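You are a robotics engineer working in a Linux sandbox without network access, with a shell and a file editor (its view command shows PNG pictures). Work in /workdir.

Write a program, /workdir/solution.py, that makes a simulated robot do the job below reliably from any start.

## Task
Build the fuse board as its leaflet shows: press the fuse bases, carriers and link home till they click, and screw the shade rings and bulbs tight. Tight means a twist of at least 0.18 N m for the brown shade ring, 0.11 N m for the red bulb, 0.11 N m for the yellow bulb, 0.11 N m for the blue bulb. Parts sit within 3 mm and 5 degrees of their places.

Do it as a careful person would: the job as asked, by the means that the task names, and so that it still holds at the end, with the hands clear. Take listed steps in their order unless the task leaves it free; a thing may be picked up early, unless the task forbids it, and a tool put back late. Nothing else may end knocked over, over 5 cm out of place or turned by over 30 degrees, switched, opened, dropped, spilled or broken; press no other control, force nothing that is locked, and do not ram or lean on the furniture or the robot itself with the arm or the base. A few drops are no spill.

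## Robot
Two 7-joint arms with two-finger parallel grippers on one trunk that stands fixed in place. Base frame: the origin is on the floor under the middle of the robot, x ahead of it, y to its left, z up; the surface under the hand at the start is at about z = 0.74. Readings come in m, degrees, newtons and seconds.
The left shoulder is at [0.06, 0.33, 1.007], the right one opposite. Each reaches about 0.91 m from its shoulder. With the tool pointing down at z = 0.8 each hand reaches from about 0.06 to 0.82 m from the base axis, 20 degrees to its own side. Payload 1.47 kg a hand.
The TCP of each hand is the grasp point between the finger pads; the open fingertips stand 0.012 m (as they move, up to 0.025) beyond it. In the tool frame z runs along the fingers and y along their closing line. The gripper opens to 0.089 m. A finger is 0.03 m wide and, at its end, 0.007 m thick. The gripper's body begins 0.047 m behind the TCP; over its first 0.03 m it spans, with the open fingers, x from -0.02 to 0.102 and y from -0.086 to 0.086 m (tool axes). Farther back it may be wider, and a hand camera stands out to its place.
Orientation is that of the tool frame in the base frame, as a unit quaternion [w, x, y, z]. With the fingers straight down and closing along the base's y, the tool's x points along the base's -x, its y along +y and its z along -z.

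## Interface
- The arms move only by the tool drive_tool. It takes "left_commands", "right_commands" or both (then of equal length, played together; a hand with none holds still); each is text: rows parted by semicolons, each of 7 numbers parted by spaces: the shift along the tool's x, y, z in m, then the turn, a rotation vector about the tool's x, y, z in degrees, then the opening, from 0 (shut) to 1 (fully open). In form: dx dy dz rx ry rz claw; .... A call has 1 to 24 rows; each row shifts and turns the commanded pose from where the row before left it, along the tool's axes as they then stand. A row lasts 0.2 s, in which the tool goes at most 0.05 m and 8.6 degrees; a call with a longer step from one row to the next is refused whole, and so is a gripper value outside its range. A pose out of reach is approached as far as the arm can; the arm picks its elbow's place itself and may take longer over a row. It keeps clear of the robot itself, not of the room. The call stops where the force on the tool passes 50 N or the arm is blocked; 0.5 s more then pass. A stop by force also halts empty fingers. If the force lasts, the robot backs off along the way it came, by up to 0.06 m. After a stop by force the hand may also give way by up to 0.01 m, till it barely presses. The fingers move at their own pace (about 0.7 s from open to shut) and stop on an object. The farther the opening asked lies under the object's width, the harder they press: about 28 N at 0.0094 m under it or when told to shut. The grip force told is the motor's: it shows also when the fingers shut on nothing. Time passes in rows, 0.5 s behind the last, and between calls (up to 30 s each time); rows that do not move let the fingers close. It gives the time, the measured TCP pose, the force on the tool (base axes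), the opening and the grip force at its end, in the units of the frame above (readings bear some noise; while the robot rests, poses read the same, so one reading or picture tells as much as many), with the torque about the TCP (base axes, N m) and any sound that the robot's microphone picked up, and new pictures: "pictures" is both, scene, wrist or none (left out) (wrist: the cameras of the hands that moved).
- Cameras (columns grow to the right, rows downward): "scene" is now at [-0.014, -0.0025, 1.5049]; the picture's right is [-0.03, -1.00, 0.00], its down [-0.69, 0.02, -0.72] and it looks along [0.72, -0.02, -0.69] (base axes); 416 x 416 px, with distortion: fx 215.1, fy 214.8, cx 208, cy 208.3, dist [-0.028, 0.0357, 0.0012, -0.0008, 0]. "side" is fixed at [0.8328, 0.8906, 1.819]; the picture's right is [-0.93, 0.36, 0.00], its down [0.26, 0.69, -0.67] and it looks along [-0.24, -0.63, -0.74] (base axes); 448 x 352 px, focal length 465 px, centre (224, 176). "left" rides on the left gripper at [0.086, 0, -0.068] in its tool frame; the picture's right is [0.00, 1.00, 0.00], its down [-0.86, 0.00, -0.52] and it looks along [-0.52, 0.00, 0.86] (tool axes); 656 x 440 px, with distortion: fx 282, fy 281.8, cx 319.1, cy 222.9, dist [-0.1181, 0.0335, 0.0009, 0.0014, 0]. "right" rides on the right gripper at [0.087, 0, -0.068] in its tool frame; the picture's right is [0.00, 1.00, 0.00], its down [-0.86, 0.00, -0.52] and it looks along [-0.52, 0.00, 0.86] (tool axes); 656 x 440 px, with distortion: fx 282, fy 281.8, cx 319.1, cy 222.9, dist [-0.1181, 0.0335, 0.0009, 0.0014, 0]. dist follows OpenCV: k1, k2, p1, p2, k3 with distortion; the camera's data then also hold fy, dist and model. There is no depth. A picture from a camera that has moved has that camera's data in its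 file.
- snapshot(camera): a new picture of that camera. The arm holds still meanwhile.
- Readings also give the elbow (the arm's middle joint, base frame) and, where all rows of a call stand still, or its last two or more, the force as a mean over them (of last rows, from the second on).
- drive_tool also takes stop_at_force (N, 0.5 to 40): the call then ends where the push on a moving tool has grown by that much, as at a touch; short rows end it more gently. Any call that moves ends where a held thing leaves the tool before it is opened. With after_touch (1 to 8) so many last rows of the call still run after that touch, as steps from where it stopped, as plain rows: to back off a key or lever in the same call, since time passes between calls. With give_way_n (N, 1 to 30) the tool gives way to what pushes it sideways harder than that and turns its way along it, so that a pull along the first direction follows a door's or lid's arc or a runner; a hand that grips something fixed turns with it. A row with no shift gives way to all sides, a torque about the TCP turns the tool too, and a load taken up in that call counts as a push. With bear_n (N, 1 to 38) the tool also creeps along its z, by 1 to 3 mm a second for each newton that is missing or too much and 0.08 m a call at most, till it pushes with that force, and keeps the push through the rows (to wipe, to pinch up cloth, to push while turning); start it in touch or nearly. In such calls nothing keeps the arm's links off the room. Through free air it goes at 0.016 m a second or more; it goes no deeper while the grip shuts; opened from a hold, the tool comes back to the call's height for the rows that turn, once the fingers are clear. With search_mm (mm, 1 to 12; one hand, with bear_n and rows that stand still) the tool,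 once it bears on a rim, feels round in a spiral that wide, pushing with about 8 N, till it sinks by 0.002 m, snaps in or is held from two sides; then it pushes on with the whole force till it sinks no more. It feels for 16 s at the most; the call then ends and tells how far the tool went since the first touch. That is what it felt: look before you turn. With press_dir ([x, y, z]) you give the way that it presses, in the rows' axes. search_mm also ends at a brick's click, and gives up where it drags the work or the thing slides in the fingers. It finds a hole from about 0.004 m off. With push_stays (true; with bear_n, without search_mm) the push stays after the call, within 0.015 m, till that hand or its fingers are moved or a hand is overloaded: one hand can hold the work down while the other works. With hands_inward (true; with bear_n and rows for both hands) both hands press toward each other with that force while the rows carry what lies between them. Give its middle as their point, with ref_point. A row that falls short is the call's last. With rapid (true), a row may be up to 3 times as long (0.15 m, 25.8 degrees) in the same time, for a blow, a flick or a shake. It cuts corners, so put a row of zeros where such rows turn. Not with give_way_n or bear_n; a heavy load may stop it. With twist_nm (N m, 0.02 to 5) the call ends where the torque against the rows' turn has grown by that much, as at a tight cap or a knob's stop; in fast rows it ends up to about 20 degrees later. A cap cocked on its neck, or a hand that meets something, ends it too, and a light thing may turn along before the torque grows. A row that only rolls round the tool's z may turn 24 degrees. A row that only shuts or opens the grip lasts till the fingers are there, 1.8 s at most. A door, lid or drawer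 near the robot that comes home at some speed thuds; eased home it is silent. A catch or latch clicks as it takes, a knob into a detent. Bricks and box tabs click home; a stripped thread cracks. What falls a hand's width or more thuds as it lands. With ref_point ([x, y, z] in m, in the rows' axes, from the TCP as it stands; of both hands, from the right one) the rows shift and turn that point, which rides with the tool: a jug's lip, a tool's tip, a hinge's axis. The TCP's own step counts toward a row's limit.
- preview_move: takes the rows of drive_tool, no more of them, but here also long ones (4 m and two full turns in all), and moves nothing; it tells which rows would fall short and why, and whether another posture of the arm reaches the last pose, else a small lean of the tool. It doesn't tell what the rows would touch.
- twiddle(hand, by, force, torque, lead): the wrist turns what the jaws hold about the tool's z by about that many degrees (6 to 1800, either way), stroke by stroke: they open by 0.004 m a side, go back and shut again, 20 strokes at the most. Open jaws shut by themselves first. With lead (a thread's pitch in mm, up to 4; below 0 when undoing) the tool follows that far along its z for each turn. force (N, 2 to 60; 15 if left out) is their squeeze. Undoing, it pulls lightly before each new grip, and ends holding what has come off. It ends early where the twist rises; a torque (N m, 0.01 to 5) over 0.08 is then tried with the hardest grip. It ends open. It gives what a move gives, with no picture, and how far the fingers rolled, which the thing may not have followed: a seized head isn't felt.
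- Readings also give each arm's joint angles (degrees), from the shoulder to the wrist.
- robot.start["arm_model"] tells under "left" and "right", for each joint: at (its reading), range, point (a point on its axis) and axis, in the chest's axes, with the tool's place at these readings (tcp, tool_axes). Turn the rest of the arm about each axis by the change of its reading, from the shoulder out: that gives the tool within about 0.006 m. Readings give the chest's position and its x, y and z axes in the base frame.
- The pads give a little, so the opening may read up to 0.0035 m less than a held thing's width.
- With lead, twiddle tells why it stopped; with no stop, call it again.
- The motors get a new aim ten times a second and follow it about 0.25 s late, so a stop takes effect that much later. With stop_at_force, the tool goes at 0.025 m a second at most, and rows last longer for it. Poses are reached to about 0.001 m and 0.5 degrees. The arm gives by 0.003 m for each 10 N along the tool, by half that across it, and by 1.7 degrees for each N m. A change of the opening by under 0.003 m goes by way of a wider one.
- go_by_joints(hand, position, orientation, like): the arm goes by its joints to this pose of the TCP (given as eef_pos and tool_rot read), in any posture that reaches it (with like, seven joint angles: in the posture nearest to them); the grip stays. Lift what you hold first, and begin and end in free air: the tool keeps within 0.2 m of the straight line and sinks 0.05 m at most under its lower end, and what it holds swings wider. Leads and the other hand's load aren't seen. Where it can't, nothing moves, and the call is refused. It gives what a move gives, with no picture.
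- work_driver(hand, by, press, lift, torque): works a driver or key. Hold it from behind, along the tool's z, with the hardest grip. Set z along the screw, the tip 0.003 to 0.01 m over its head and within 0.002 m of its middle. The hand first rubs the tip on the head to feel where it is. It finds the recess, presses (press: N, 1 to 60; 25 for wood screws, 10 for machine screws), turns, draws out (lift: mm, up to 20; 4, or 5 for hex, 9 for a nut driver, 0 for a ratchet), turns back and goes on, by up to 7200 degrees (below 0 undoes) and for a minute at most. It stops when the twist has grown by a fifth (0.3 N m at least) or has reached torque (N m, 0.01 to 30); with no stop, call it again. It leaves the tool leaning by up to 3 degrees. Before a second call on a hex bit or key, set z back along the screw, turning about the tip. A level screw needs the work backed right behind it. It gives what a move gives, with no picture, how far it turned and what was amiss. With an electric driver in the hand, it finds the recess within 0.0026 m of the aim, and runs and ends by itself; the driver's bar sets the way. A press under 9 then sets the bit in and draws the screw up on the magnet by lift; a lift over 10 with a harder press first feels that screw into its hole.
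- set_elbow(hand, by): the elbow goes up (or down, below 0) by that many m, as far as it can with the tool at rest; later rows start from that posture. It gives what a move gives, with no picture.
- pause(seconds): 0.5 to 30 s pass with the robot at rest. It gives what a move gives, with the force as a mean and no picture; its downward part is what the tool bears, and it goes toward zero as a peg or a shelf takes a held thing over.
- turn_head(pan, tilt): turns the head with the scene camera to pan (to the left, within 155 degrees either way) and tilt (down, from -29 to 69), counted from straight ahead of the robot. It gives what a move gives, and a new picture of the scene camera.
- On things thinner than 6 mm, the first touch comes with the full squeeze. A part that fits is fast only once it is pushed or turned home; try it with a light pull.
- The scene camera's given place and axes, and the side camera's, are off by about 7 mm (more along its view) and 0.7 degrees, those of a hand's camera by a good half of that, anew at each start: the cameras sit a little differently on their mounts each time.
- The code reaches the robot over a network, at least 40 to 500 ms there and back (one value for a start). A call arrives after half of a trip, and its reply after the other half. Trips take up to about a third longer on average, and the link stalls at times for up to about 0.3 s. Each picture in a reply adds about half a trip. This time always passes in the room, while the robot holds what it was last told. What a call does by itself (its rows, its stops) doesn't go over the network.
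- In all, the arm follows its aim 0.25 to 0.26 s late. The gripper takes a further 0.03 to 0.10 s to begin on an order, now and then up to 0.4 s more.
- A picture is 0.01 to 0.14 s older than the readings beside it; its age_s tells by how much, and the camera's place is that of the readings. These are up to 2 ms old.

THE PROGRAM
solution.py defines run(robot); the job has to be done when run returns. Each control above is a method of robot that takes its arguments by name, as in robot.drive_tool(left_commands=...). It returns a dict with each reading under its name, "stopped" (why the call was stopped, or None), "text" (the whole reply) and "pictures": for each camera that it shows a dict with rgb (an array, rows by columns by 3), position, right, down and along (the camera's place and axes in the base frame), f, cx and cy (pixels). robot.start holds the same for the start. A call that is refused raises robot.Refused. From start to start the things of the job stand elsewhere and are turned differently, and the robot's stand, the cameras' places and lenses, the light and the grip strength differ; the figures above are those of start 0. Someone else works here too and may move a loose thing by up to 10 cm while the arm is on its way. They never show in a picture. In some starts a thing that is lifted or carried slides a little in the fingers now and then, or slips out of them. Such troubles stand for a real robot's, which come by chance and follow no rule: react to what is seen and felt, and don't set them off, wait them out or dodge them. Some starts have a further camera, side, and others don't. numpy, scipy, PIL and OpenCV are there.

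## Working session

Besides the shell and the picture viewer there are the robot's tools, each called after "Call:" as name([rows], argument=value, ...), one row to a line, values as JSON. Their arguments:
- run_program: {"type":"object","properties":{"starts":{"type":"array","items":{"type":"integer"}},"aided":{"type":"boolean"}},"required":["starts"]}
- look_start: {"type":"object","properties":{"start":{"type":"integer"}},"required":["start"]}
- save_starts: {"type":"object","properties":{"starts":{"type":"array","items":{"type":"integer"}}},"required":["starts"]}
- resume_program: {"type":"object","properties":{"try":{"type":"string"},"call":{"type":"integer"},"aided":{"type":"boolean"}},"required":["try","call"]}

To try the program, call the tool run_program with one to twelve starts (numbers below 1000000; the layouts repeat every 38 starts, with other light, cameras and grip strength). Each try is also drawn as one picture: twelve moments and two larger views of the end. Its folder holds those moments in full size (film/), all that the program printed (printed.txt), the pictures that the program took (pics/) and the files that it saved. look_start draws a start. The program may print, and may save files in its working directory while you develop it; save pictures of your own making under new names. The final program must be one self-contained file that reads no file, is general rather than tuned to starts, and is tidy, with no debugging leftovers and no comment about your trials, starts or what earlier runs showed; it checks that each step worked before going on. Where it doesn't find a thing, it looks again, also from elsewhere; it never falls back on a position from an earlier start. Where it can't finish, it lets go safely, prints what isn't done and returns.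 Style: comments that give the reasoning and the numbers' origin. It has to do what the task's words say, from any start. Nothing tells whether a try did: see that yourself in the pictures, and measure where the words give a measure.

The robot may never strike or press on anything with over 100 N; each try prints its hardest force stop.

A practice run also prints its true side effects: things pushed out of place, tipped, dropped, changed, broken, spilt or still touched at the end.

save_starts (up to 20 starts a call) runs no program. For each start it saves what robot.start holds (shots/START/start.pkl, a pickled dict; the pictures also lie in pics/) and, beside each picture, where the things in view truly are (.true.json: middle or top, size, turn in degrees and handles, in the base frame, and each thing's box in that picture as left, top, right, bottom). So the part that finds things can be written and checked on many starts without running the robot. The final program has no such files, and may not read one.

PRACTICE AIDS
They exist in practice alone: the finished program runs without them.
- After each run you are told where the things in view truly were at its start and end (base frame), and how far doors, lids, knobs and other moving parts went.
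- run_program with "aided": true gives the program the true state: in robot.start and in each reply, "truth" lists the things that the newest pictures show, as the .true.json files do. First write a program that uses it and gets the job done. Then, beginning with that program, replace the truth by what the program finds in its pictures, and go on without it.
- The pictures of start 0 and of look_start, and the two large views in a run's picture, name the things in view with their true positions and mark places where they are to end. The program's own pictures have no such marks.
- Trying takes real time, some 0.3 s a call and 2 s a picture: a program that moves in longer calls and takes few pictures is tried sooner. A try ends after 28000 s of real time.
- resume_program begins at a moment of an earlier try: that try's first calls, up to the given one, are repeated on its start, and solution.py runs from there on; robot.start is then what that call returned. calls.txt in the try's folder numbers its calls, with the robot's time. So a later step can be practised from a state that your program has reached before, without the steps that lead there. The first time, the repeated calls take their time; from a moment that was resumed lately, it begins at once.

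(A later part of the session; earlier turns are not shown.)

View /workdir/tmp/leaflet_views.png

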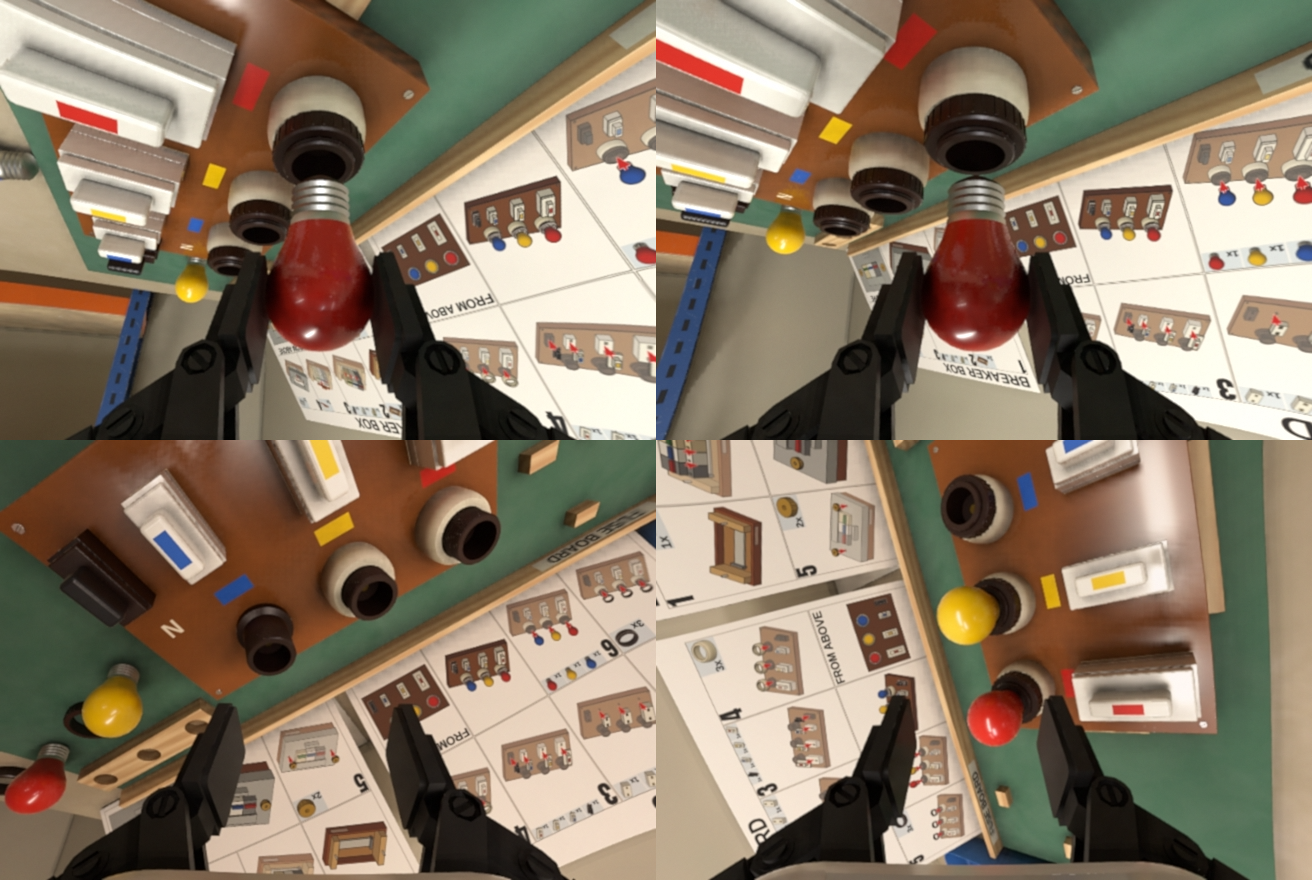

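Call:
run_program(starts=[722342,760383,798424,836468,874507,912562], aided=false)

```text
start 722342: the program ran to its end; ended at 1846 s after 810 calls; force stops 0; side effects: none; picture: runs/034_start722342/film.png
truly, at the start (base frame, m): cream lamp dome middle [0.548, -0.21, 0.764], turned 90.0 degrees; cream lamp dome middle [0.62, -0.446, 0.752], turned 136.0 degrees; cream lamp dome middle [0.466, -0.328, 0.758], turned -65.0 degrees; large fuse base middle [0.542, 0.322, 0.767], turned -87.0 degrees; large fuse carrier middle [0.657, 0.268, 0.768], turned 157.0 degrees; brown shade ring middle [0.407, -0.103, 0.746], turned -6.0 degrees; red bulb middle [0.792, -0.141, 0.789], turned 171.0 degrees; medium fuse base middle [0.464, 0.079, 0.76], turned -111.0 degrees; medium fuse carrier middle [0.681, 0.39, 0.766], turned 91.0 degrees; brown shade ring middle [0.719, -0.447, 0.746], turned -38.0 degrees; yellow bulb middle [0.573, -0.295, 0.789], turned 54.0 degrees; small fuse base middle [0.546, 0.38, 0.763], turned 87.0 degrees; small fuse carrier middle [0.777, 0.377, 0.764], turned -100.0 degrees; brown shade ring middle [0.617, -0.226, 0.758], turned -89.0 degrees; blue bulb middle [0.798, -0.241, 0.789], turned 164.0 degrees; black neutral link middle [0.593, 0.261, 0.763], turned 65.0 degrees
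truly, at the end (base frame, m): cream lamp dome middle [0.688, 0.111, 0.794], turned 144.0 degrees; cream lamp dome middle [0.687, -0.063, 0.794], turned 178.0 degrees; cream lamp dome middle [0.688, 0.024, 0.794], turned 111.0 degrees; large fuse base middle [0.587, 0.11, 0.797], turned -90.0 degrees; large fuse carrier middle [0.588, 0.11, 0.819], turned -90.0 degrees; brown shade ring middle [0.687, 0.023, 0.812], turned -82.0 degrees; red bulb middle [0.687, 0.11, 0.839], turned 18.0 degrees; medium fuse base middle [0.588, 0.023, 0.795], turned -90.0 degrees; medium fuse carrier middle [0.588, 0.023, 0.815], turned 90.0 degrees; brown shade ring middle [0.688, -0.064, 0.812], turned -10.0 degrees; yellow bulb middle [0.687, 0.023, 0.839], turned -176.0 degrees; small fuse base middle [0.588, -0.064, 0.793], turned 90.0 degrees; small fuse carrier middle [0.588, -0.064, 0.811], turned -90.0 degrees; brown shade ring middle [0.687, 0.11, 0.812], turned -137.0 degrees; blue bulb middle [0.688, -0.064, 0.839], turned 30.0 degrees; black neutral link middle [0.588, -0.123, 0.806], turned -90.0 degrees
Trying again: the large fuse base is not where it was
large fuse base: clicked
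medium fuse base: clicked
small fuse base: clicked
neutral link: clicked
large fuse carrier: clicked
medium fuse carrier: clicked
small fuse carrier: clicked
lamp dome: seated
lamp dome: seated
lamp dome: seated
shade ring: tight at 0.53 N m
shade ring: tight at 0.45 N m
shade ring: tight at 0.47 N m
red bulb: tight at 0.45 N m
yellow bulb: tight at 0.47 N m
blue bulb: tight at 0.56 N m
The fuse board is built.

start 760383: the program ran to its end; ended at 1508 s after 782 calls; force stops 0; side effects: none; picture: runs/034_start760383/film.png
truly, at the start (base frame, m): cream lamp dome middle [0.511, -0.169, 0.752], turned 139.0 degrees; cream lamp dome middle [0.6, -0.448, 0.752], turned 75.0 degrees; cream lamp dome middle [0.516, -0.055, 0.758], turned -136.0 degrees; large fuse base middle [0.508, 0.219, 0.761], turned -158.0 degrees; large fuse carrier middle [0.811, 0.276, 0.773], turned -101.0 degrees; brown shade ring middle [0.67, -0.306, 0.758], turned -179.0 degrees; red bulb middle [0.721, -0.425, 0.777], turned -65.0 degrees; medium fuse base middle [0.522, 0.09, 0.753], turned -179.0 degrees; medium fuse carrier middle [0.792, 0.357, 0.771], turned 22.0 degrees; brown shade ring middle [0.539, -0.277, 0.757], turned -4.0 degrees; yellow bulb middle [0.52, -0.35, 0.777], turned 52.0 degrees; small fuse base middle [0.511, 0.339, 0.757], turned 68.0 degrees; small fuse carrier middle [0.602, 0.267, 0.764], turned -107.0 degrees; brown shade ring middle [0.824, -0.466, 0.746], turned -118.0 degrees; blue bulb middle [0.845, -0.031, 0.789], turned 98.0 degrees; black neutral link middle [0.695, 0.343, 0.763], turned 39.0 degrees
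truly, at the end (base frame, m): cream lamp dome middle [0.739, 0.022, 0.794], turned 82.0 degrees; cream lamp dome middle [0.74, -0.064, 0.794], turned 43.0 degrees; cream lamp dome middle [0.741, 0.109, 0.794], turned -34.0 degrees; large fuse base middle [0.64, 0.109, 0.797], turned -90.0 degrees; large fuse carrier middle [0.64, 0.109, 0.819], turned -90.0 degrees; brown shade ring middle [0.74, 0.022, 0.812], turned 155.0 degrees; red bulb middle [0.74, 0.109, 0.839], turned -90.0 degrees; medium fuse base middle [0.64, 0.022, 0.795], turned 90.0 degrees; medium fuse carrier middle [0.64, 0.022, 0.815], turned -90.0 degrees; brown shade ring middle [0.74, 0.109, 0.812], turned 102.0 degrees; yellow bulb middle [0.74, 0.022, 0.839], turned 27.0 degrees; small fuse base middle [0.639, -0.065, 0.793], turned -90.0 degrees; small fuse carrier middle [0.64, -0.065, 0.811], turned 90.0 degrees; brown shade ring middle [0.739, -0.065, 0.812], turned -6.0 degrees; blue bulb middle [0.739, -0.065, 0.839], turned -55.0 degrees; black neutral link middle [0.639, -0.124, 0.806], turned 90.0 degrees
large fuse base: clicked
medium fuse base: clicked
small fuse base: clicked
neutral link: clicked
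large fuse carrier: clicked
medium fuse carrier: clicked
small fuse carrier: clicked
small fuse base: pressed home
lamp dome: seated
lamp dome: seated
lamp dome: seated
shade ring: tight at 0.44 N m
shade ring: tight at 0.43 N m
shade ring: tight at 0.50 N m
red bulb: tight at 0.63 N m
yellow bulb: tight at 0.50 N m
blue bulb: tight at 0.50 N m
The fuse board is built.

start 798424: the program ran to its end; ended at 1472 s after 752 calls; force stops 0; side effects: none; picture: runs/034_start798424/film.png
truly, at the start (base frame, m): cream lamp dome middle [0.449, -0.128, 0.752], turned -95.0 degrees; cream lamp dome middle [0.639, -0.364, 0.759], turned 103.0 degrees; cream lamp dome middle [0.728, -0.369, 0.758], turned 43.0 degrees; large fuse base middle [0.534, 0.288, 0.767], turned 79.0 degrees; large fuse carrier middle [0.665, 0.338, 0.769], turned -156.0 degrees; brown shade ring middle [0.654, -0.151, 0.758], turned 169.0 degrees; red bulb middle [0.763, -0.23, 0.792], turned 90.0 degrees; medium fuse base middle [0.474, 0.057, 0.761], turned -138.0 degrees; medium fuse carrier middle [0.465, 0.39, 0.759], turned -33.0 degrees; brown shade ring middle [0.649, -0.269, 0.758], turned 0.0 degrees; yellow bulb middle [0.779, -0.068, 0.789], turned 15.0 degrees; small fuse base middle [0.538, 0.382, 0.763], turned -2.0 degrees; small fuse carrier middle [0.785, 0.052, 0.771], turned -53.0 degrees; brown shade ring middle [0.351, -0.295, 0.746], turned 164.0 degrees; blue bulb middle [0.505, -0.242, 0.789], turned 113.0 degrees; black neutral link middle [0.787, 0.234, 0.763], turned 144.0 degrees
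truly, at the end (base frame, m): cream lamp dome middle [0.688, 0.16, 0.794], turned -145.0 degrees; cream lamp dome middle [0.688, 0.073, 0.794], turned -172.0 degrees; cream lamp dome middle [0.688, -0.014, 0.794], turned 23.0 degrees; large fuse base middle [0.588, 0.16, 0.797], turned 90.0 degrees; large fuse carrier middle [0.589, 0.16, 0.819], turned -90.0 degrees; brown shade ring middle [0.688, 0.16, 0.812], turned 137.0 degrees; red bulb middle [0.688, 0.16, 0.839], turned -102.0 degrees; medium fuse base middle [0.588, 0.073, 0.795], turned 90.0 degrees; medium fuse carrier middle [0.589, 0.073, 0.815], turned -90.0 degrees; brown shade ring middle [0.688, 0.073, 0.812], turned -57.0 degrees; yellow bulb middle [0.688, 0.073, 0.839], turned -126.0 degrees; small fuse base middle [0.589, -0.014, 0.793], turned -90.0 degrees; small fuse carrier middle [0.589, -0.014, 0.811], turned -90.0 degrees; brown shade ring middle [0.689, -0.014, 0.812], turned 148.0 degrees; blue bulb middle [0.689, -0.014, 0.839], turned -17.0 degrees; black neutral link middle [0.589, -0.073, 0.806], turned 90.0 degrees
large fuse base: clicked
medium fuse base: clicked
small fuse base: clicked
neutral link: clicked
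large fuse carrier: clicked
medium fuse carrier: clicked
small fuse carrier: clicked
lamp dome: seated
lamp dome: seated
lamp dome: seated
shade ring: tight at 0.44 N m
shade ring: tight at 0.49 N m
shade ring: tight at 0.48 N m
red bulb: tight at 0.47 N m
yellow bulb: tight at 0.56 N m
blue bulb: tight at 0.45 N m
The fuse board is built.

start 836468: the program ran to its end; ended at 1452 s after 780 calls; force stops 0; side effects: none; picture: runs/034_start836468/film.png
truly, at the start (base frame, m): cream lamp dome middle [0.406, -0.036, 0.752], turned -78.0 degrees; cream lamp dome middle [0.735, -0.051, 0.764], turned -73.0 degrees; cream lamp dome middle [0.447, -0.356, 0.764], turned -91.0 degrees; large fuse base middle [0.604, 0.351, 0.767], turned 167.0 degrees; large fuse carrier middle [0.596, 0.213, 0.772], turned -64.0 degrees; brown shade ring middle [0.602, -0.208, 0.758], turned 60.0 degrees; red bulb middle [0.419, -0.232, 0.777], turned -18.0 degrees; medium fuse base middle [0.418, 0.136, 0.76], turned -58.0 degrees; medium fuse carrier middle [0.412, 0.257, 0.759], turned 121.0 degrees; brown shade ring middle [0.667, -0.434, 0.746], turned -77.0 degrees; yellow bulb middle [0.563, -0.318, 0.789], turned -61.0 degrees; small fuse base middle [0.513, 0.305, 0.763], turned -91.0 degrees; small fuse carrier middle [0.684, 0.263, 0.764], turned -116.0 degrees; brown shade ring middle [0.399, -0.432, 0.746], turned 12.0 degrees; blue bulb middle [0.598, -0.453, 0.777], turned 4.0 degrees; black neutral link middle [0.717, 0.355, 0.763], turned -134.0 degrees
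truly, at the end (base frame, m): cream lamp dome middle [0.638, 0.022, 0.794], turned 87.0 degrees; cream lamp dome middle [0.638, 0.108, 0.794], turned -77.0 degrees; cream lamp dome middle [0.637, -0.066, 0.794], turned 151.0 degrees; large fuse base middle [0.538, 0.11, 0.797], turned 90.0 degrees; large fuse carrier middle [0.538, 0.11, 0.819], turned -90.0 degrees; brown shade ring middle [0.638, 0.109, 0.812], turned 118.0 degrees; red bulb middle [0.638, 0.109, 0.839], turned 41.0 degrees; medium fuse base middle [0.538, 0.023, 0.795], turned 90.0 degrees; medium fuse carrier middle [0.538, 0.023, 0.815], turned 90.0 degrees; brown shade ring middle [0.638, 0.022, 0.812], turned -69.0 degrees; yellow bulb middle [0.638, 0.022, 0.839], turned 123.0 degrees; small fuse base middle [0.537, -0.064, 0.793], turned -90.0 degrees; small fuse carrier middle [0.538, -0.064, 0.811], turned 90.0 degrees; brown shade ring middle [0.637, -0.065, 0.812], turned 83.0 degrees; blue bulb middle [0.637, -0.065, 0.839], turned 20.0 degrees; black neutral link middle [0.537, -0.123, 0.806], turned -91.0 degrees
large fuse base: clicked
medium fuse base: clicked
small fuse base: clicked
neutral link: clicked
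large fuse carrier: clicked
medium fuse carrier: clicked
small fuse carrier: clicked
lamp dome: seated
lamp dome: seated
lamp dome: seated
shade ring: tight at 0.50 N m
shade ring: tight at 0.71 N m
shade ring: tight at 0.55 N m
red bulb: tight at 0.54 N m
yellow bulb: tight at 0.52 N m
blue bulb: tight at 0.39 N m
The fuse board is built.

start 874507: the program ran to its end; ended at 1506 s after 789 calls; force stops 0; side effects: none; picture: runs/034_start874507/film.png
truly, at the start (base frame, m): cream lamp dome middle [0.415, 0.048, 0.758], turned 107.0 degrees; cream lamp dome middle [0.427, -0.115, 0.76], turned 17.0 degrees; cream lamp dome middle [0.453, -0.383, 0.761], turned -153.0 degrees; large fuse base middle [0.513, 0.287, 0.767], turned -90.0 degrees; large fuse carrier middle [0.637, 0.365, 0.773], turned 66.0 degrees; brown shade ring middle [0.734, -0.079, 0.758], turned -82.0 degrees; red bulb middle [0.507, -0.279, 0.789], turned 21.0 degrees; medium fuse base middle [0.726, 0.184, 0.765], turned -15.0 degrees; medium fuse carrier middle [0.414, 0.171, 0.754], turned 0.0 degrees; brown shade ring middle [0.5, -0.469, 0.746], turned 83.0 degrees; yellow bulb middle [0.711, -0.43, 0.777], turned 163.0 degrees; small fuse base middle [0.41, 0.338, 0.751], turned 56.0 degrees; small fuse carrier middle [0.426, 0.269, 0.759], turned 168.0 degrees; brown shade ring middle [0.438, -0.28, 0.757], turned -3.0 degrees; blue bulb middle [0.74, -0.148, 0.789], turned -108.0 degrees; black neutral link middle [0.68, 0.306, 0.763], turned 49.0 degrees
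truly, at the end (base frame, m): cream lamp dome middle [0.638, 0.111, 0.794], turned 86.0 degrees; cream lamp dome middle [0.638, 0.024, 0.794], turned 7.0 degrees; cream lamp dome middle [0.637, -0.064, 0.794], turned -25.0 degrees; large fuse base middle [0.538, 0.11, 0.797], turned -90.0 degrees; large fuse carrier middle [0.538, 0.11, 0.819], turned 90.0 degrees; brown shade ring middle [0.638, 0.11, 0.812], turned -15.0 degrees; red bulb middle [0.638, 0.11, 0.839], turned -1.0 degrees; medium fuse base middle [0.538, 0.023, 0.795], turned -90.0 degrees; medium fuse carrier middle [0.538, 0.023, 0.815], turned -90.0 degrees; brown shade ring middle [0.638, -0.064, 0.812], turned 73.0 degrees; yellow bulb middle [0.638, 0.023, 0.839], turned -162.0 degrees; small fuse base middle [0.538, -0.064, 0.793], turned -90.0 degrees; small fuse carrier middle [0.538, -0.064, 0.811], turned -90.0 degrees; brown shade ring middle [0.638, 0.023, 0.812], turned -142.0 degrees; blue bulb middle [0.638, -0.064, 0.839], turned -152.0 degrees; black neutral link middle [0.538, -0.123, 0.806], turned 90.0 degrees
large fuse base: clicked
medium fuse base: clicked
small fuse base: clicked
neutral link: clicked
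large fuse carrier: clicked
medium fuse carrier: clicked
small fuse carrier: clicked
lamp dome: seated
lamp dome: seated
lamp dome: seated
shade ring: tight at 0.48 N m
shade ring: tight at 0.49 N m
Trying again: the shade ring is not where it was
shade ring: tight at 0.45 N m
red bulb: tight at 0.48 N m
yellow bulb: tight at 0.48 N m
blue bulb: tight at 0.77 N m
The fuse board is built.

start 912562: the program ran to its end; ended at 1496 s after 789 calls; force stops 0; side effects: none; picture: runs/034_start912562/film.png
truly, at the start (base frame, m): cream lamp dome middle [0.522, 0.008, 0.759], turned -38.0 degrees; cream lamp dome middle [0.756, -0.379, 0.752], turned 171.0 degrees; cream lamp dome middle [0.61, -0.406, 0.752], turned 145.0 degrees; large fuse base middle [0.62, 0.301, 0.767], turned 70.0 degrees; large fuse carrier middle [0.738, 0.27, 0.773], turned -90.0 degrees; brown shade ring middle [0.453, -0.119, 0.746], turned 63.0 degrees; red bulb middle [0.587, -0.226, 0.789], turned 172.0 degrees; medium fuse base middle [0.843, 0.266, 0.765], turned 176.0 degrees; medium fuse carrier middle [0.63, 0.4, 0.771], turned 118.0 degrees; brown shade ring middle [0.732, -0.273, 0.758], turned -25.0 degrees; yellow bulb middle [0.835, -0.36, 0.777], turned -105.0 degrees; small fuse base middle [0.509, 0.354, 0.751], turned -43.0 degrees; small fuse carrier middle [0.785, 0.351, 0.764], turned -10.0 degrees; brown shade ring middle [0.734, -0.155, 0.758], turned 136.0 degrees; blue bulb middle [0.651, -0.2, 0.789], turned 103.0 degrees; black neutral link middle [0.776, 0.403, 0.763], turned 63.0 degrees
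truly, at the end (base frame, m): cream lamp dome middle [0.74, 0.158, 0.794], turned 134.0 degrees; cream lamp dome middle [0.739, 0.072, 0.794], turned -137.0 degrees; cream lamp dome middle [0.739, -0.015, 0.794], turned -130.0 degrees; large fuse base middle [0.639, 0.159, 0.797], turned 90.0 degrees; large fuse carrier middle [0.64, 0.159, 0.819], turned -90.0 degrees; brown shade ring middle [0.739, 0.159, 0.812], turned 80.0 degrees; red bulb middle [0.739, 0.159, 0.839], turned -27.0 degrees; medium fuse base middle [0.639, 0.072, 0.795], turned 90.0 degrees; medium fuse carrier middle [0.639, 0.072, 0.815], turned 90.0 degrees; brown shade ring middle [0.738, -0.015, 0.812], turned 88.0 degrees; yellow bulb middle [0.739, 0.072, 0.839], turned -59.0 degrees; small fuse base middle [0.638, -0.015, 0.793], turned -90.0 degrees; small fuse carrier middle [0.639, -0.015, 0.811], turned 90.0 degrees; brown shade ring middle [0.739, 0.072, 0.812], turned -129.0 degrees; blue bulb middle [0.738, -0.015, 0.839], turned -126.0 degrees; black neutral link middle [0.638, -0.074, 0.806], turned 90.0 degrees
large fuse base: clicked
medium fuse base: clicked
small fuse base: clicked
neutral link: clicked
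large fuse carrier: clicked
medium fuse carrier: pressed home
small fuse carrier: clicked
small fuse base: pressed home
lamp dome: seated
lamp dome: seated
lamp dome: seated
shade ring: tight at 0.52 N m
shade ring: tight at 0.46 N m
shade ring: tight at 0.46 N m
red bulb: tight at 0.47 N m
Trying again: the yellow bulb has slid too far in the fingers
yellow bulb: tight at 0.74 N m
blue bulb: tight at 0.51 N m
The fuse board is built.
```

Call:
run_program(starts=[950601,988640,29560,71779,113998], aided=false)

```text
start 950601: the program ran to its end; ended at 1416 s after 718 calls; force stops 0; side effects: none; picture: runs/035_start950601/film.png
truly, at the start (base frame, m): cream lamp dome middle [0.453, -0.285, 0.764], turned -44.0 degrees; cream lamp dome middle [0.628, -0.304, 0.764], turned 58.0 degrees; cream lamp dome middle [0.414, -0.187, 0.752], turned -149.0 degrees; large fuse base middle [0.481, 0.235, 0.767], turned -78.0 degrees; large fuse carrier middle [0.424, 0.049, 0.766], turned -103.0 degrees; brown shade ring middle [0.636, -0.384, 0.758], turned -88.0 degrees; red bulb middle [0.713, -0.33, 0.792], turned 90.0 degrees; medium fuse base middle [0.413, -0.057, 0.76], turned 87.0 degrees; medium fuse carrier middle [0.544, 0.166, 0.771], turned 96.0 degrees; brown shade ring middle [0.62, -0.492, 0.746], turned 93.0 degrees; yellow bulb middle [0.692, -0.463, 0.777], turned 3.0 degrees; small fuse base middle [0.52, 0.334, 0.763], turned 102.0 degrees; small fuse carrier middle [0.575, 0.299, 0.764], turned -28.0 degrees; brown shade ring middle [0.487, -0.443, 0.758], turned 142.0 degrees; blue bulb middle [0.713, -0.254, 0.792], turned 90.0 degrees; black neutral link middle [0.725, 0.205, 0.764], turned -89.0 degrees
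truly, at the end (base frame, m): cream lamp dome middle [0.636, -0.114, 0.794], turned -75.0 degrees; cream lamp dome middle [0.636, -0.028, 0.794], turned 24.0 degrees; cream lamp dome middle [0.637, 0.059, 0.794], turned -21.0 degrees; large fuse base middle [0.537, 0.059, 0.797], turned -90.0 degrees; large fuse carrier middle [0.538, 0.059, 0.819], turned 90.0 degrees; brown shade ring middle [0.637, 0.059, 0.812], turned -173.0 degrees; red bulb middle [0.637, 0.059, 0.839], turned -107.0 degrees; medium fuse base middle [0.537, -0.028, 0.795], turned 90.0 degrees; medium fuse carrier middle [0.538, -0.028, 0.815], turned 90.0 degrees; brown shade ring middle [0.637, -0.115, 0.812], turned 32.0 degrees; yellow bulb middle [0.637, -0.028, 0.839], turned 85.0 degrees; small fuse base middle [0.537, -0.115, 0.793], turned 90.0 degrees; small fuse carrier middle [0.537, -0.115, 0.812], turned -90.0 degrees; brown shade ring middle [0.637, -0.028, 0.812], turned 15.0 degrees; blue bulb middle [0.637, -0.115, 0.839], turned 157.0 degrees; black neutral link middle [0.536, -0.174, 0.806], turned 90.0 degrees
large fuse base: clicked
medium fuse base: clicked
small fuse base: clicked
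neutral link: clicked
large fuse carrier: clicked
medium fuse carrier: clicked
small fuse carrier: clicked
lamp dome: seated
lamp dome: seated
lamp dome: seated
shade ring: tight at 0.49 N m
shade ring: tight at 0.44 N m
shade ring: tight at 0.45 N m
red bulb: tight at 0.42 N m
yellow bulb: tight at 0.48 N m
blue bulb: tight at 0.48 N m
The fuse board is built.

start 988640: the program ran to its end; ended at 1426 s after 778 calls; force stops 0; side effects: none; picture: runs/035_start988640/film.png
truly, at the start (base frame, m): cream lamp dome middle [0.6, -0.156, 0.764], turned -162.0 degrees; cream lamp dome middle [0.449, -0.061, 0.752], turned 48.0 degrees; cream lamp dome middle [0.457, -0.265, 0.752], turned -16.0 degrees; large fuse base middle [0.479, 0.342, 0.764], turned -161.0 degrees; large fuse carrier middle [0.485, 0.232, 0.759], turned -3.0 degrees; brown shade ring middle [0.688, -0.145, 0.758], turned 24.0 degrees; red bulb middle [0.703, -0.304, 0.789], turned -143.0 degrees; medium fuse base middle [0.564, 0.329, 0.765], turned -24.0 degrees; medium fuse carrier middle [0.784, 0.323, 0.773], turned 171.0 degrees; brown shade ring middle [0.626, -0.281, 0.758], turned 160.0 degrees; yellow bulb middle [0.714, -0.382, 0.777], turned -108.0 degrees; small fuse base middle [0.779, 0.22, 0.763], turned -80.0 degrees; small fuse carrier middle [0.657, 0.342, 0.766], turned -164.0 degrees; brown shade ring middle [0.436, -0.366, 0.746], turned 114.0 degrees; blue bulb middle [0.793, -0.069, 0.789], turned -80.0 degrees; black neutral link middle [0.727, 0.251, 0.763], turned -1.0 degrees
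truly, at the end (base frame, m): cream lamp dome middle [0.689, 0.161, 0.794], turned -163.0 degrees; cream lamp dome middle [0.688, 0.074, 0.794], turned -9.0 degrees; cream lamp dome middle [0.689, -0.014, 0.794], turned -176.0 degrees; large fuse base middle [0.589, 0.16, 0.797], turned -90.0 degrees; large fuse carrier middle [0.589, 0.16, 0.819], turned -90.0 degrees; brown shade ring middle [0.689, 0.16, 0.812], turned 5.0 degrees; red bulb middle [0.689, 0.16, 0.839], turned 130.0 degrees; medium fuse base middle [0.589, 0.073, 0.795], turned 90.0 degrees; medium fuse carrier middle [0.589, 0.073, 0.815], turned 90.0 degrees; brown shade ring middle [0.689, 0.073, 0.812], turned -93.0 degrees; yellow bulb middle [0.689, 0.073, 0.839], turned -158.0 degrees; small fuse base middle [0.589, -0.014, 0.793], turned -90.0 degrees; small fuse carrier middle [0.59, -0.014, 0.811], turned 90.0 degrees; brown shade ring middle [0.689, -0.014, 0.812], turned -60.0 degrees; blue bulb middle [0.689, -0.014, 0.839], turned 159.0 degrees; black neutral link middle [0.589, -0.073, 0.806], turned -90.0 degrees
large fuse base: clicked
medium fuse base: clicked
small fuse base: clicked
neutral link: clicked
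large fuse carrier: clicked
Trying again: the medium fuse carrier is not where it was
medium fuse carrier: clicked
small fuse carrier: clicked
lamp dome: seated
lamp dome: seated
lamp dome: seated
shade ring: tight at 0.50 N m
shade ring: tight at 0.57 N m
shade ring: tight at 0.57 N m
red bulb: tight at 0.61 N m
yellow bulb: tight at 0.58 N m
blue bulb: tight at 0.49 N m
The fuse board is built.

start 29560: the program ran to its end; ended at 1504 s after 812 calls; force stops 0; side effects: none; picture: runs/035_start29560/film.png
truly, at the start (base frame, m): cream lamp dome middle [0.448, -0.204, 0.764], turned 65.0 degrees; cream lamp dome middle [0.731, -0.445, 0.752], turned 114.0 degrees; cream lamp dome middle [0.414, -0.385, 0.758], turned -107.0 degrees; large fuse base middle [0.4, 0.175, 0.755], turned 160.0 degrees; large fuse carrier middle [0.638, 0.22, 0.773], turned -90.0 degrees; brown shade ring middle [0.439, -0.078, 0.757], turned -176.0 degrees; red bulb middle [0.53, -0.257, 0.789], turned 119.0 degrees; medium fuse base middle [0.473, 0.22, 0.765], turned 4.0 degrees; medium fuse carrier middle [0.581, 0.332, 0.766], turned -138.0 degrees; brown shade ring middle [0.602, -0.279, 0.758], turned -88.0 degrees; yellow bulb middle [0.604, -0.199, 0.789], turned 166.0 degrees; small fuse base middle [0.4, 0.292, 0.751], turned 175.0 degrees; small fuse carrier middle [0.474, 0.319, 0.764], turned -171.0 degrees; brown shade ring middle [0.581, -0.409, 0.754], turned 82.0 degrees; blue bulb middle [0.739, -0.117, 0.789], turned -11.0 degrees; black neutral link middle [0.743, 0.326, 0.764], turned 4.0 degrees
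truly, at the end (base frame, m): cream lamp dome middle [0.636, 0.11, 0.794], turned 18.0 degrees; cream lamp dome middle [0.638, 0.023, 0.794], turned 158.0 degrees; cream lamp dome middle [0.637, -0.064, 0.794], turned -108.0 degrees; large fuse base middle [0.537, 0.11, 0.797], turned 90.0 degrees; large fuse carrier middle [0.538, 0.11, 0.819], turned -90.0 degrees; brown shade ring middle [0.637, 0.11, 0.812], turned 92.0 degrees; red bulb middle [0.637, 0.11, 0.839], turned 88.0 degrees; medium fuse base middle [0.537, 0.023, 0.795], turned -90.0 degrees; medium fuse carrier middle [0.537, 0.023, 0.815], turned 90.0 degrees; brown shade ring middle [0.637, 0.023, 0.812], turned -101.0 degrees; yellow bulb middle [0.637, 0.023, 0.839], turned -138.0 degrees; small fuse base middle [0.537, -0.064, 0.793], turned 90.0 degrees; small fuse carrier middle [0.537, -0.064, 0.811], turned -90.0 degrees; brown shade ring middle [0.637, -0.064, 0.812], turned -117.0 degrees; blue bulb middle [0.637, -0.064, 0.839], turned -163.0 degrees; black neutral link middle [0.537, -0.123, 0.806], turned -90.0 degrees
large fuse base: clicked
medium fuse base: clicked
small fuse base: clicked
neutral link: clicked
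large fuse carrier: clicked
medium fuse carrier: clicked
small fuse carrier: clicked
lamp dome: seated
Trying again: the lamp dome is not where it was
lamp dome: seated
lamp dome: seated
shade ring: tight at 0.47 N m
shade ring: tight at 0.47 N m
shade ring: tight at 0.59 N m
red bulb: tight at 0.41 N m
yellow bulb: tight at 0.58 N m
blue bulb: tight at 0.41 N m
The fuse board is built.

start 71779: the program ran to its end; ended at 1726 s after 863 calls; force stops 0; side effects: none; picture: runs/035_start71779/film.png
truly, at the start (base frame, m): cream lamp dome middle [0.608, -0.551, 0.752], turned 57.0 degrees; cream lamp dome middle [0.514, -0.448, 0.758], turned -101.0 degrees; cream lamp dome middle [0.607, -0.42, 0.764], turned -169.0 degrees; large fuse base middle [0.61, 0.237, 0.767], turned 147.0 degrees; large fuse carrier middle [0.506, 0.028, 0.759], turned 113.0 degrees; brown shade ring middle [0.692, -0.299, 0.758], turned -79.0 degrees; red bulb middle [0.571, -0.307, 0.789], turned -66.0 degrees; medium fuse base middle [0.613, 0.12, 0.765], turned -90.0 degrees; medium fuse carrier middle [0.699, 0.264, 0.771], turned -168.0 degrees; brown shade ring middle [0.738, -0.383, 0.758], turned 90.0 degrees; yellow bulb middle [0.741, -0.549, 0.777], turned 160.0 degrees; small fuse base middle [0.509, 0.109, 0.751], turned 16.0 degrees; small fuse carrier middle [0.719, 0.183, 0.766], turned -179.0 degrees; brown shade ring middle [0.72, -0.457, 0.758], turned 90.0 degrees; blue bulb middle [0.501, -0.378, 0.777], turned 91.0 degrees; black neutral link middle [0.784, 0.218, 0.763], turned -157.0 degrees
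truly, at the end (base frame, m): cream lamp dome middle [0.74, -0.164, 0.794], turned 103.0 degrees; cream lamp dome middle [0.738, -0.076, 0.794], turned -17.0 degrees; cream lamp dome middle [0.738, 0.011, 0.794], turned -160.0 degrees; large fuse base middle [0.639, 0.01, 0.797], turned 90.0 degrees; large fuse carrier middle [0.639, 0.01, 0.819], turned 90.0 degrees; brown shade ring middle [0.739, 0.011, 0.812], turned 66.0 degrees; red bulb middle [0.739, 0.011, 0.839], turned 102.0 degrees; medium fuse base middle [0.639, -0.077, 0.795], turned -90.0 degrees; medium fuse carrier middle [0.639, -0.077, 0.815], turned -90.0 degrees; brown shade ring middle [0.739, -0.076, 0.812], turned 119.0 degrees; yellow bulb middle [0.739, -0.076, 0.839], turned 131.0 degrees; small fuse base middle [0.639, -0.164, 0.793], turned -90.0 degrees; small fuse carrier middle [0.64, -0.164, 0.811], turned 90.0 degrees; brown shade ring middle [0.739, -0.163, 0.812], turned 83.0 degrees; blue bulb middle [0.739, -0.163, 0.839], turned -162.0 degrees; black neutral link middle [0.64, -0.223, 0.806], turned -90.0 degrees
large fuse base: clicked
medium fuse base: clicked
small fuse base: clicked
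neutral link: clicked
large fuse carrier: clicked
medium fuse carrier: clicked
small fuse carrier: clicked
medium fuse carrier: pressed home
lamp dome: seated
Trying again: the lamp dome does not look seated
lamp dome: seated
lamp dome: seated
shade ring: tight at 0.43 N m
shade ring: tight at 0.49 N m
shade ring: tight at 0.43 N m
red bulb: tight at 0.40 N m
yellow bulb: tight at 0.42 N m
blue bulb: tight at 0.66 N m
The fuse board is built.

start 113998: the program ran to its end; ended at 1590 s after 860 calls; force stops 0; side effects: none; picture: runs/035_start113998/film.png
truly, at the start (base frame, m): cream lamp dome middle [0.504, -0.425, 0.752], turned -97.0 degrees; cream lamp dome middle [0.406, -0.024, 0.752], turned -75.0 degrees; cream lamp dome middle [0.416, -0.13, 0.758], turned -149.0 degrees; large fuse base middle [0.513, 0.287, 0.767], turned -90.0 degrees; large fuse carrier middle [0.637, 0.22, 0.773], turned -89.0 degrees; brown shade ring middle [0.603, -0.447, 0.746], turned -1.0 degrees; red bulb middle [0.406, -0.227, 0.777], turned 99.0 degrees; medium fuse base middle [0.422, 0.098, 0.761], turned -84.0 degrees; medium fuse carrier middle [0.701, 0.236, 0.766], turned -167.0 degrees; brown shade ring middle [0.602, -0.269, 0.758], turned 56.0 degrees; yellow bulb middle [0.747, -0.11, 0.789], turned 21.0 degrees; small fuse base middle [0.416, 0.343, 0.757], turned 52.0 degrees; small fuse carrier middle [0.435, 0.182, 0.759], turned 172.0 degrees; brown shade ring middle [0.71, -0.451, 0.746], turned -53.0 degrees; blue bulb middle [0.447, -0.345, 0.789], turned -169.0 degrees; black neutral link middle [0.729, 0.335, 0.763], turned 141.0 degrees
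truly, at the end (base frame, m): cream lamp dome middle [0.637, -0.064, 0.794], turned -158.0 degrees; cream lamp dome middle [0.639, 0.11, 0.794], turned -149.0 degrees; cream lamp dome middle [0.638, 0.024, 0.794], turned -161.0 degrees; large fuse base middle [0.538, 0.11, 0.797], turned -90.0 degrees; large fuse carrier middle [0.538, 0.11, 0.82], turned -90.0 degrees; brown shade ring middle [0.638, 0.023, 0.812], turned 63.0 degrees; red bulb middle [0.638, 0.11, 0.839], turned 146.0 degrees; medium fuse base middle [0.538, 0.023, 0.795], turned -90.0 degrees; medium fuse carrier middle [0.538, 0.023, 0.815], turned -90.0 degrees; brown shade ring middle [0.638, 0.11, 0.812], turned 25.0 degrees; yellow bulb middle [0.638, 0.023, 0.839], turned -98.0 degrees; small fuse base middle [0.538, -0.064, 0.793], turned -90.0 degrees; small fuse carrier middle [0.538, -0.064, 0.811], turned -90.0 degrees; brown shade ring middle [0.638, -0.064, 0.812], turned 111.0 degrees; blue bulb middle [0.638, -0.064, 0.839], turned -106.0 degrees; black neutral link middle [0.538, -0.123, 0.806], turned 90.0 degrees
large fuse base: clicked
medium fuse base: clicked
small fuse base: clicked
neutral link: clicked
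large fuse carrier: clicked
Trying again: the medium fuse carrier slipped out of the fingers
medium fuse carrier: pressed home
small fuse carrier: clicked
lamp dome: seated
lamp dome: seated
lamp dome: seated
shade ring: tight at 0.43 N m
shade ring: tight at 0.46 N m
shade ring: tight at 0.44 N m
red bulb: tight at 0.65 N m
yellow bulb: tight at 0.65 N m
blue bulb: tight at 0.57 N m
The fuse board is built.
```

View /workdir/runs/035_start71779/film.png

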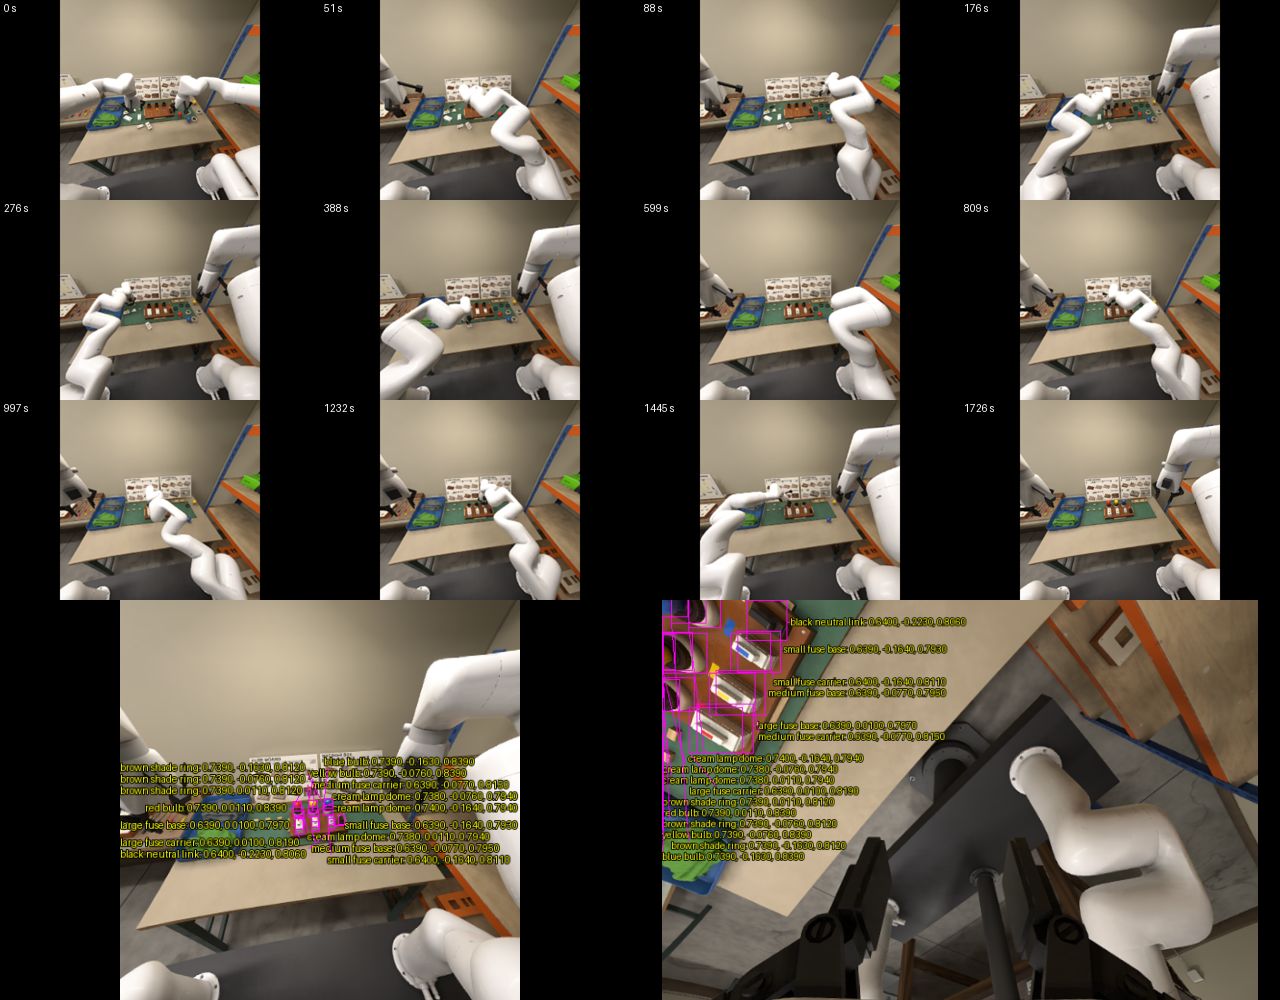

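```bash
cd /workdir; ls runs/*/replies.txt 2>/dev/null | wc -l; grep -h -o "heard:.*" runs/*/replies.txt | sed 's/[0-9.]\+/N/g' | cut -c1-200 | sort | uniq -c | sort -rn | head -20; grep -n "heard:.*pop" runs/*/replies.txt | cut -c1-260 | head -20
```

```text
62
    200 heard: snap | stopped in row N (left hand): the force on the tool changed by as much as was asked; the commanded pose now lies on the row's line, as far along as the tool got
     72 heard: snap | stopped in row N (left hand): it sank and bears again, or is held from two sides; the commanded pose is now the measured one
     44 heard: snap | stopped in row N (right hand): the force on the tool changed by as much as was asked; the commanded pose now lies on the row's line, as far along as the tool got
     29 heard: snap
     20 heard: snap | stopped in row N (right hand): it sank and bears again, or is held from two sides; the commanded pose is now the measured one
      7 heard: snap, pop | stopped in row N (left hand): the force on the tool changed by as much as was asked; the commanded pose now lies on the row's line, as far along as the tool got
      5 heard: pop
      4 heard: snap | stops so far: N, the hardest at N N | stopped in row N (left hand): the force on the tool changed by as much as was asked; the commanded pose now lies on the row's line, as far along as 
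      3 heard: snap, pop | stopped in row N (right hand): the force on the tool changed by as much as was asked; the commanded pose now lies on the row's line, as far along as the tool got
      2 heard: snap | stops so far: N, the hardest at N N | stopped in row N (left hand): it sank and bears again, or is held from two sides; the commanded pose is now the measured one
      2 heard: pop | stops so far: N, the hardest at N N
      2 heard: pop | stopped in row N (left hand): the force on the tool changed by as much as was asked; the commanded pose now lies on the row's line, as far along as the tool got
      1 heard: snap, snap | stopped in row N (left hand): the force on the tool changed by as much as was asked; the commanded pose now lies on the row's line, as far along as the tool got
      1 heard: snap, pop | stopped in row N (left hand): it sank and bears again, or is held from two sides; the commanded pose is now the measured one
      1 heard: snap | stops so far: N, the hardest at N N | stopped in row N (right hand): the force on the tool changed by as much as was asked; the commanded pose now lies on the row's line, as far along as
runs/023_start3/replies.txt:348:279 drive_tool {} time_s: 431.4 | left joints allow a turn about the tool's z of: [100.0, -270.0] | heard: pop
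runs/024_start4/replies.txt:317:246 drive_tool {'bear_n': 12, 'press_dir': [0.0019959880240718562, 0.004001975988144073, 0.99999000006], 'search_mm': 3} time_s: 476.5 | left joints allow a turn about the tool's z of: [210.0, -180.0] | the left tool went since 
runs/024_start8/replies.txt:314:243 drive_tool {'stop_at_force': 18} time_s: 472.4 | left joints allow a turn about the tool's z of: [210.0, -180.0] | heard: pop | stopped in row 8 (left hand): the force on the tool changed by as much as was asked; the command
runs/025_start15/replies.txt:289:223 drive_tool {} time_s: 389.3 | left joints allow a turn about the tool's z of: [200.0, -180.0] | heard: pop
runs/025_start16/replies.txt:230:183 drive_tool {'stop_at_force': 18} time_s: 298.7 | left joints allow a turn about the tool's z of: [190.0, -190.0] | heard: snap, pop | stopped in row 11 (left hand): the force on the tool changed by as much as was asked; the
runs/025_start17/replies.txt:452:370 drive_tool {'stop_at_force': 18} time_s: 641.3 | right joints allow a turn about the tool's z of: [180.0, -210.0] | heard: snap, pop | stopped in row 11 (right hand): the force on the tool changed by as much as was asked; t
runs/028_start23/replies.txt:346:264 go_by_joints {'hand': 'left'} time_s: 485.4 | heard: pop
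runs/028_start24/replies.txt:229:182 drive_tool {'stop_at_force': 18} time_s: 290.3 | left joints allow a turn about the tool's z of: [190.0, -200.0] | heard: snap, pop | stopped in row 10 (left hand): the force on the tool changed by as much as was asked; the
runs/028_start25/replies.txt:186:157 go_by_joints {'hand': 'right'} time_s: 299.5 | heard: pop | stops so far: 1, the hardest at 50 N
runs/028_start26/replies.txt:253:209 drive_tool {} time_s: 376.2 | left joints allow a turn about the tool's z of: [310.0, -130.0] | heard: pop | stops so far: 2, the hardest at 64 N
runs/028_start27/replies.txt:325:248 drive_tool {'stop_at_force': 18} time_s: 425.7 | right joints allow a turn about the tool's z of: [190.0, -200.0] | heard: snap, pop | stopped in row 8 (right hand): the force on the tool changed by as much as was asked; th
runs/029_start25/replies.txt:226:182 drive_tool {'stop_at_force': 18} time_s: 343.0 | left joints allow a turn about the tool's z of: [190.0, -190.0] | heard: snap, pop | stopped in row 11 (left hand): the force on the tool changed by as much as was asked; the
runs/029_start34/replies.txt:265:209 drive_tool {'stop_at_force': 18} time_s: 353.9 | left joints allow a turn about the tool's z of: [190.0, -190.0] | heard: snap, pop | stopped in row 12 (left hand): the force on the tool changed by as much as was asked; the
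runs/029_start34/replies.txt:353:266 drive_tool {'stop_at_force': 18} time_s: 465.2 | left joints allow a turn about the tool's z of: [210.0, -180.0] | heard: snap, pop | stopped in row 10 (left hand): the force on the tool changed by as much as was asked; the
runs/029_start34/replies.txt:427:314 drive_tool {'stop_at_force': 18} time_s: 554.0 | left joints allow a turn about the tool's z of: [220.0, -160.0] | heard: snap, pop | stopped in row 8 (left hand): the force on the tool changed by as much as was asked; the 
runs/029_start36/replies.txt:353:268 drive_tool {} time_s: 481.8 | left joints allow a turn about the tool's z of: [220.0, -170.0] | heard: pop
runs/030_start10/replies.txt:126:111 go_by_joints {'hand': 'left'} time_s: 210.8 | heard: pop
runs/030_start3/replies.txt:347:263 drive_tool {'stop_at_force': 18} time_s: 425.7 | right joints allow a turn about the tool's z of: [180.0, -200.0] | heard: snap, pop | stopped in row 12 (right hand): the force on the tool changed by as much as was asked; th
runs/030_start5/replies.txt:258:203 drive_tool {'stop_at_force': 18} time_s: 331.1 | left joints allow a turn about the tool's z of: [200.0, -190.0] | heard: snap, pop | stopped in row 11 (left hand): the force on the tool changed by as much as was asked; the 
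runs/030_start5/replies.txt:309:236 drive_tool {'stop_at_force': 18} time_s: 387.1 | left joints allow a turn about the tool's z of: [210.0, -180.0] | heard: pop | stopped in row 8 (left hand): the force on the tool changed by as much as was asked; the command
```

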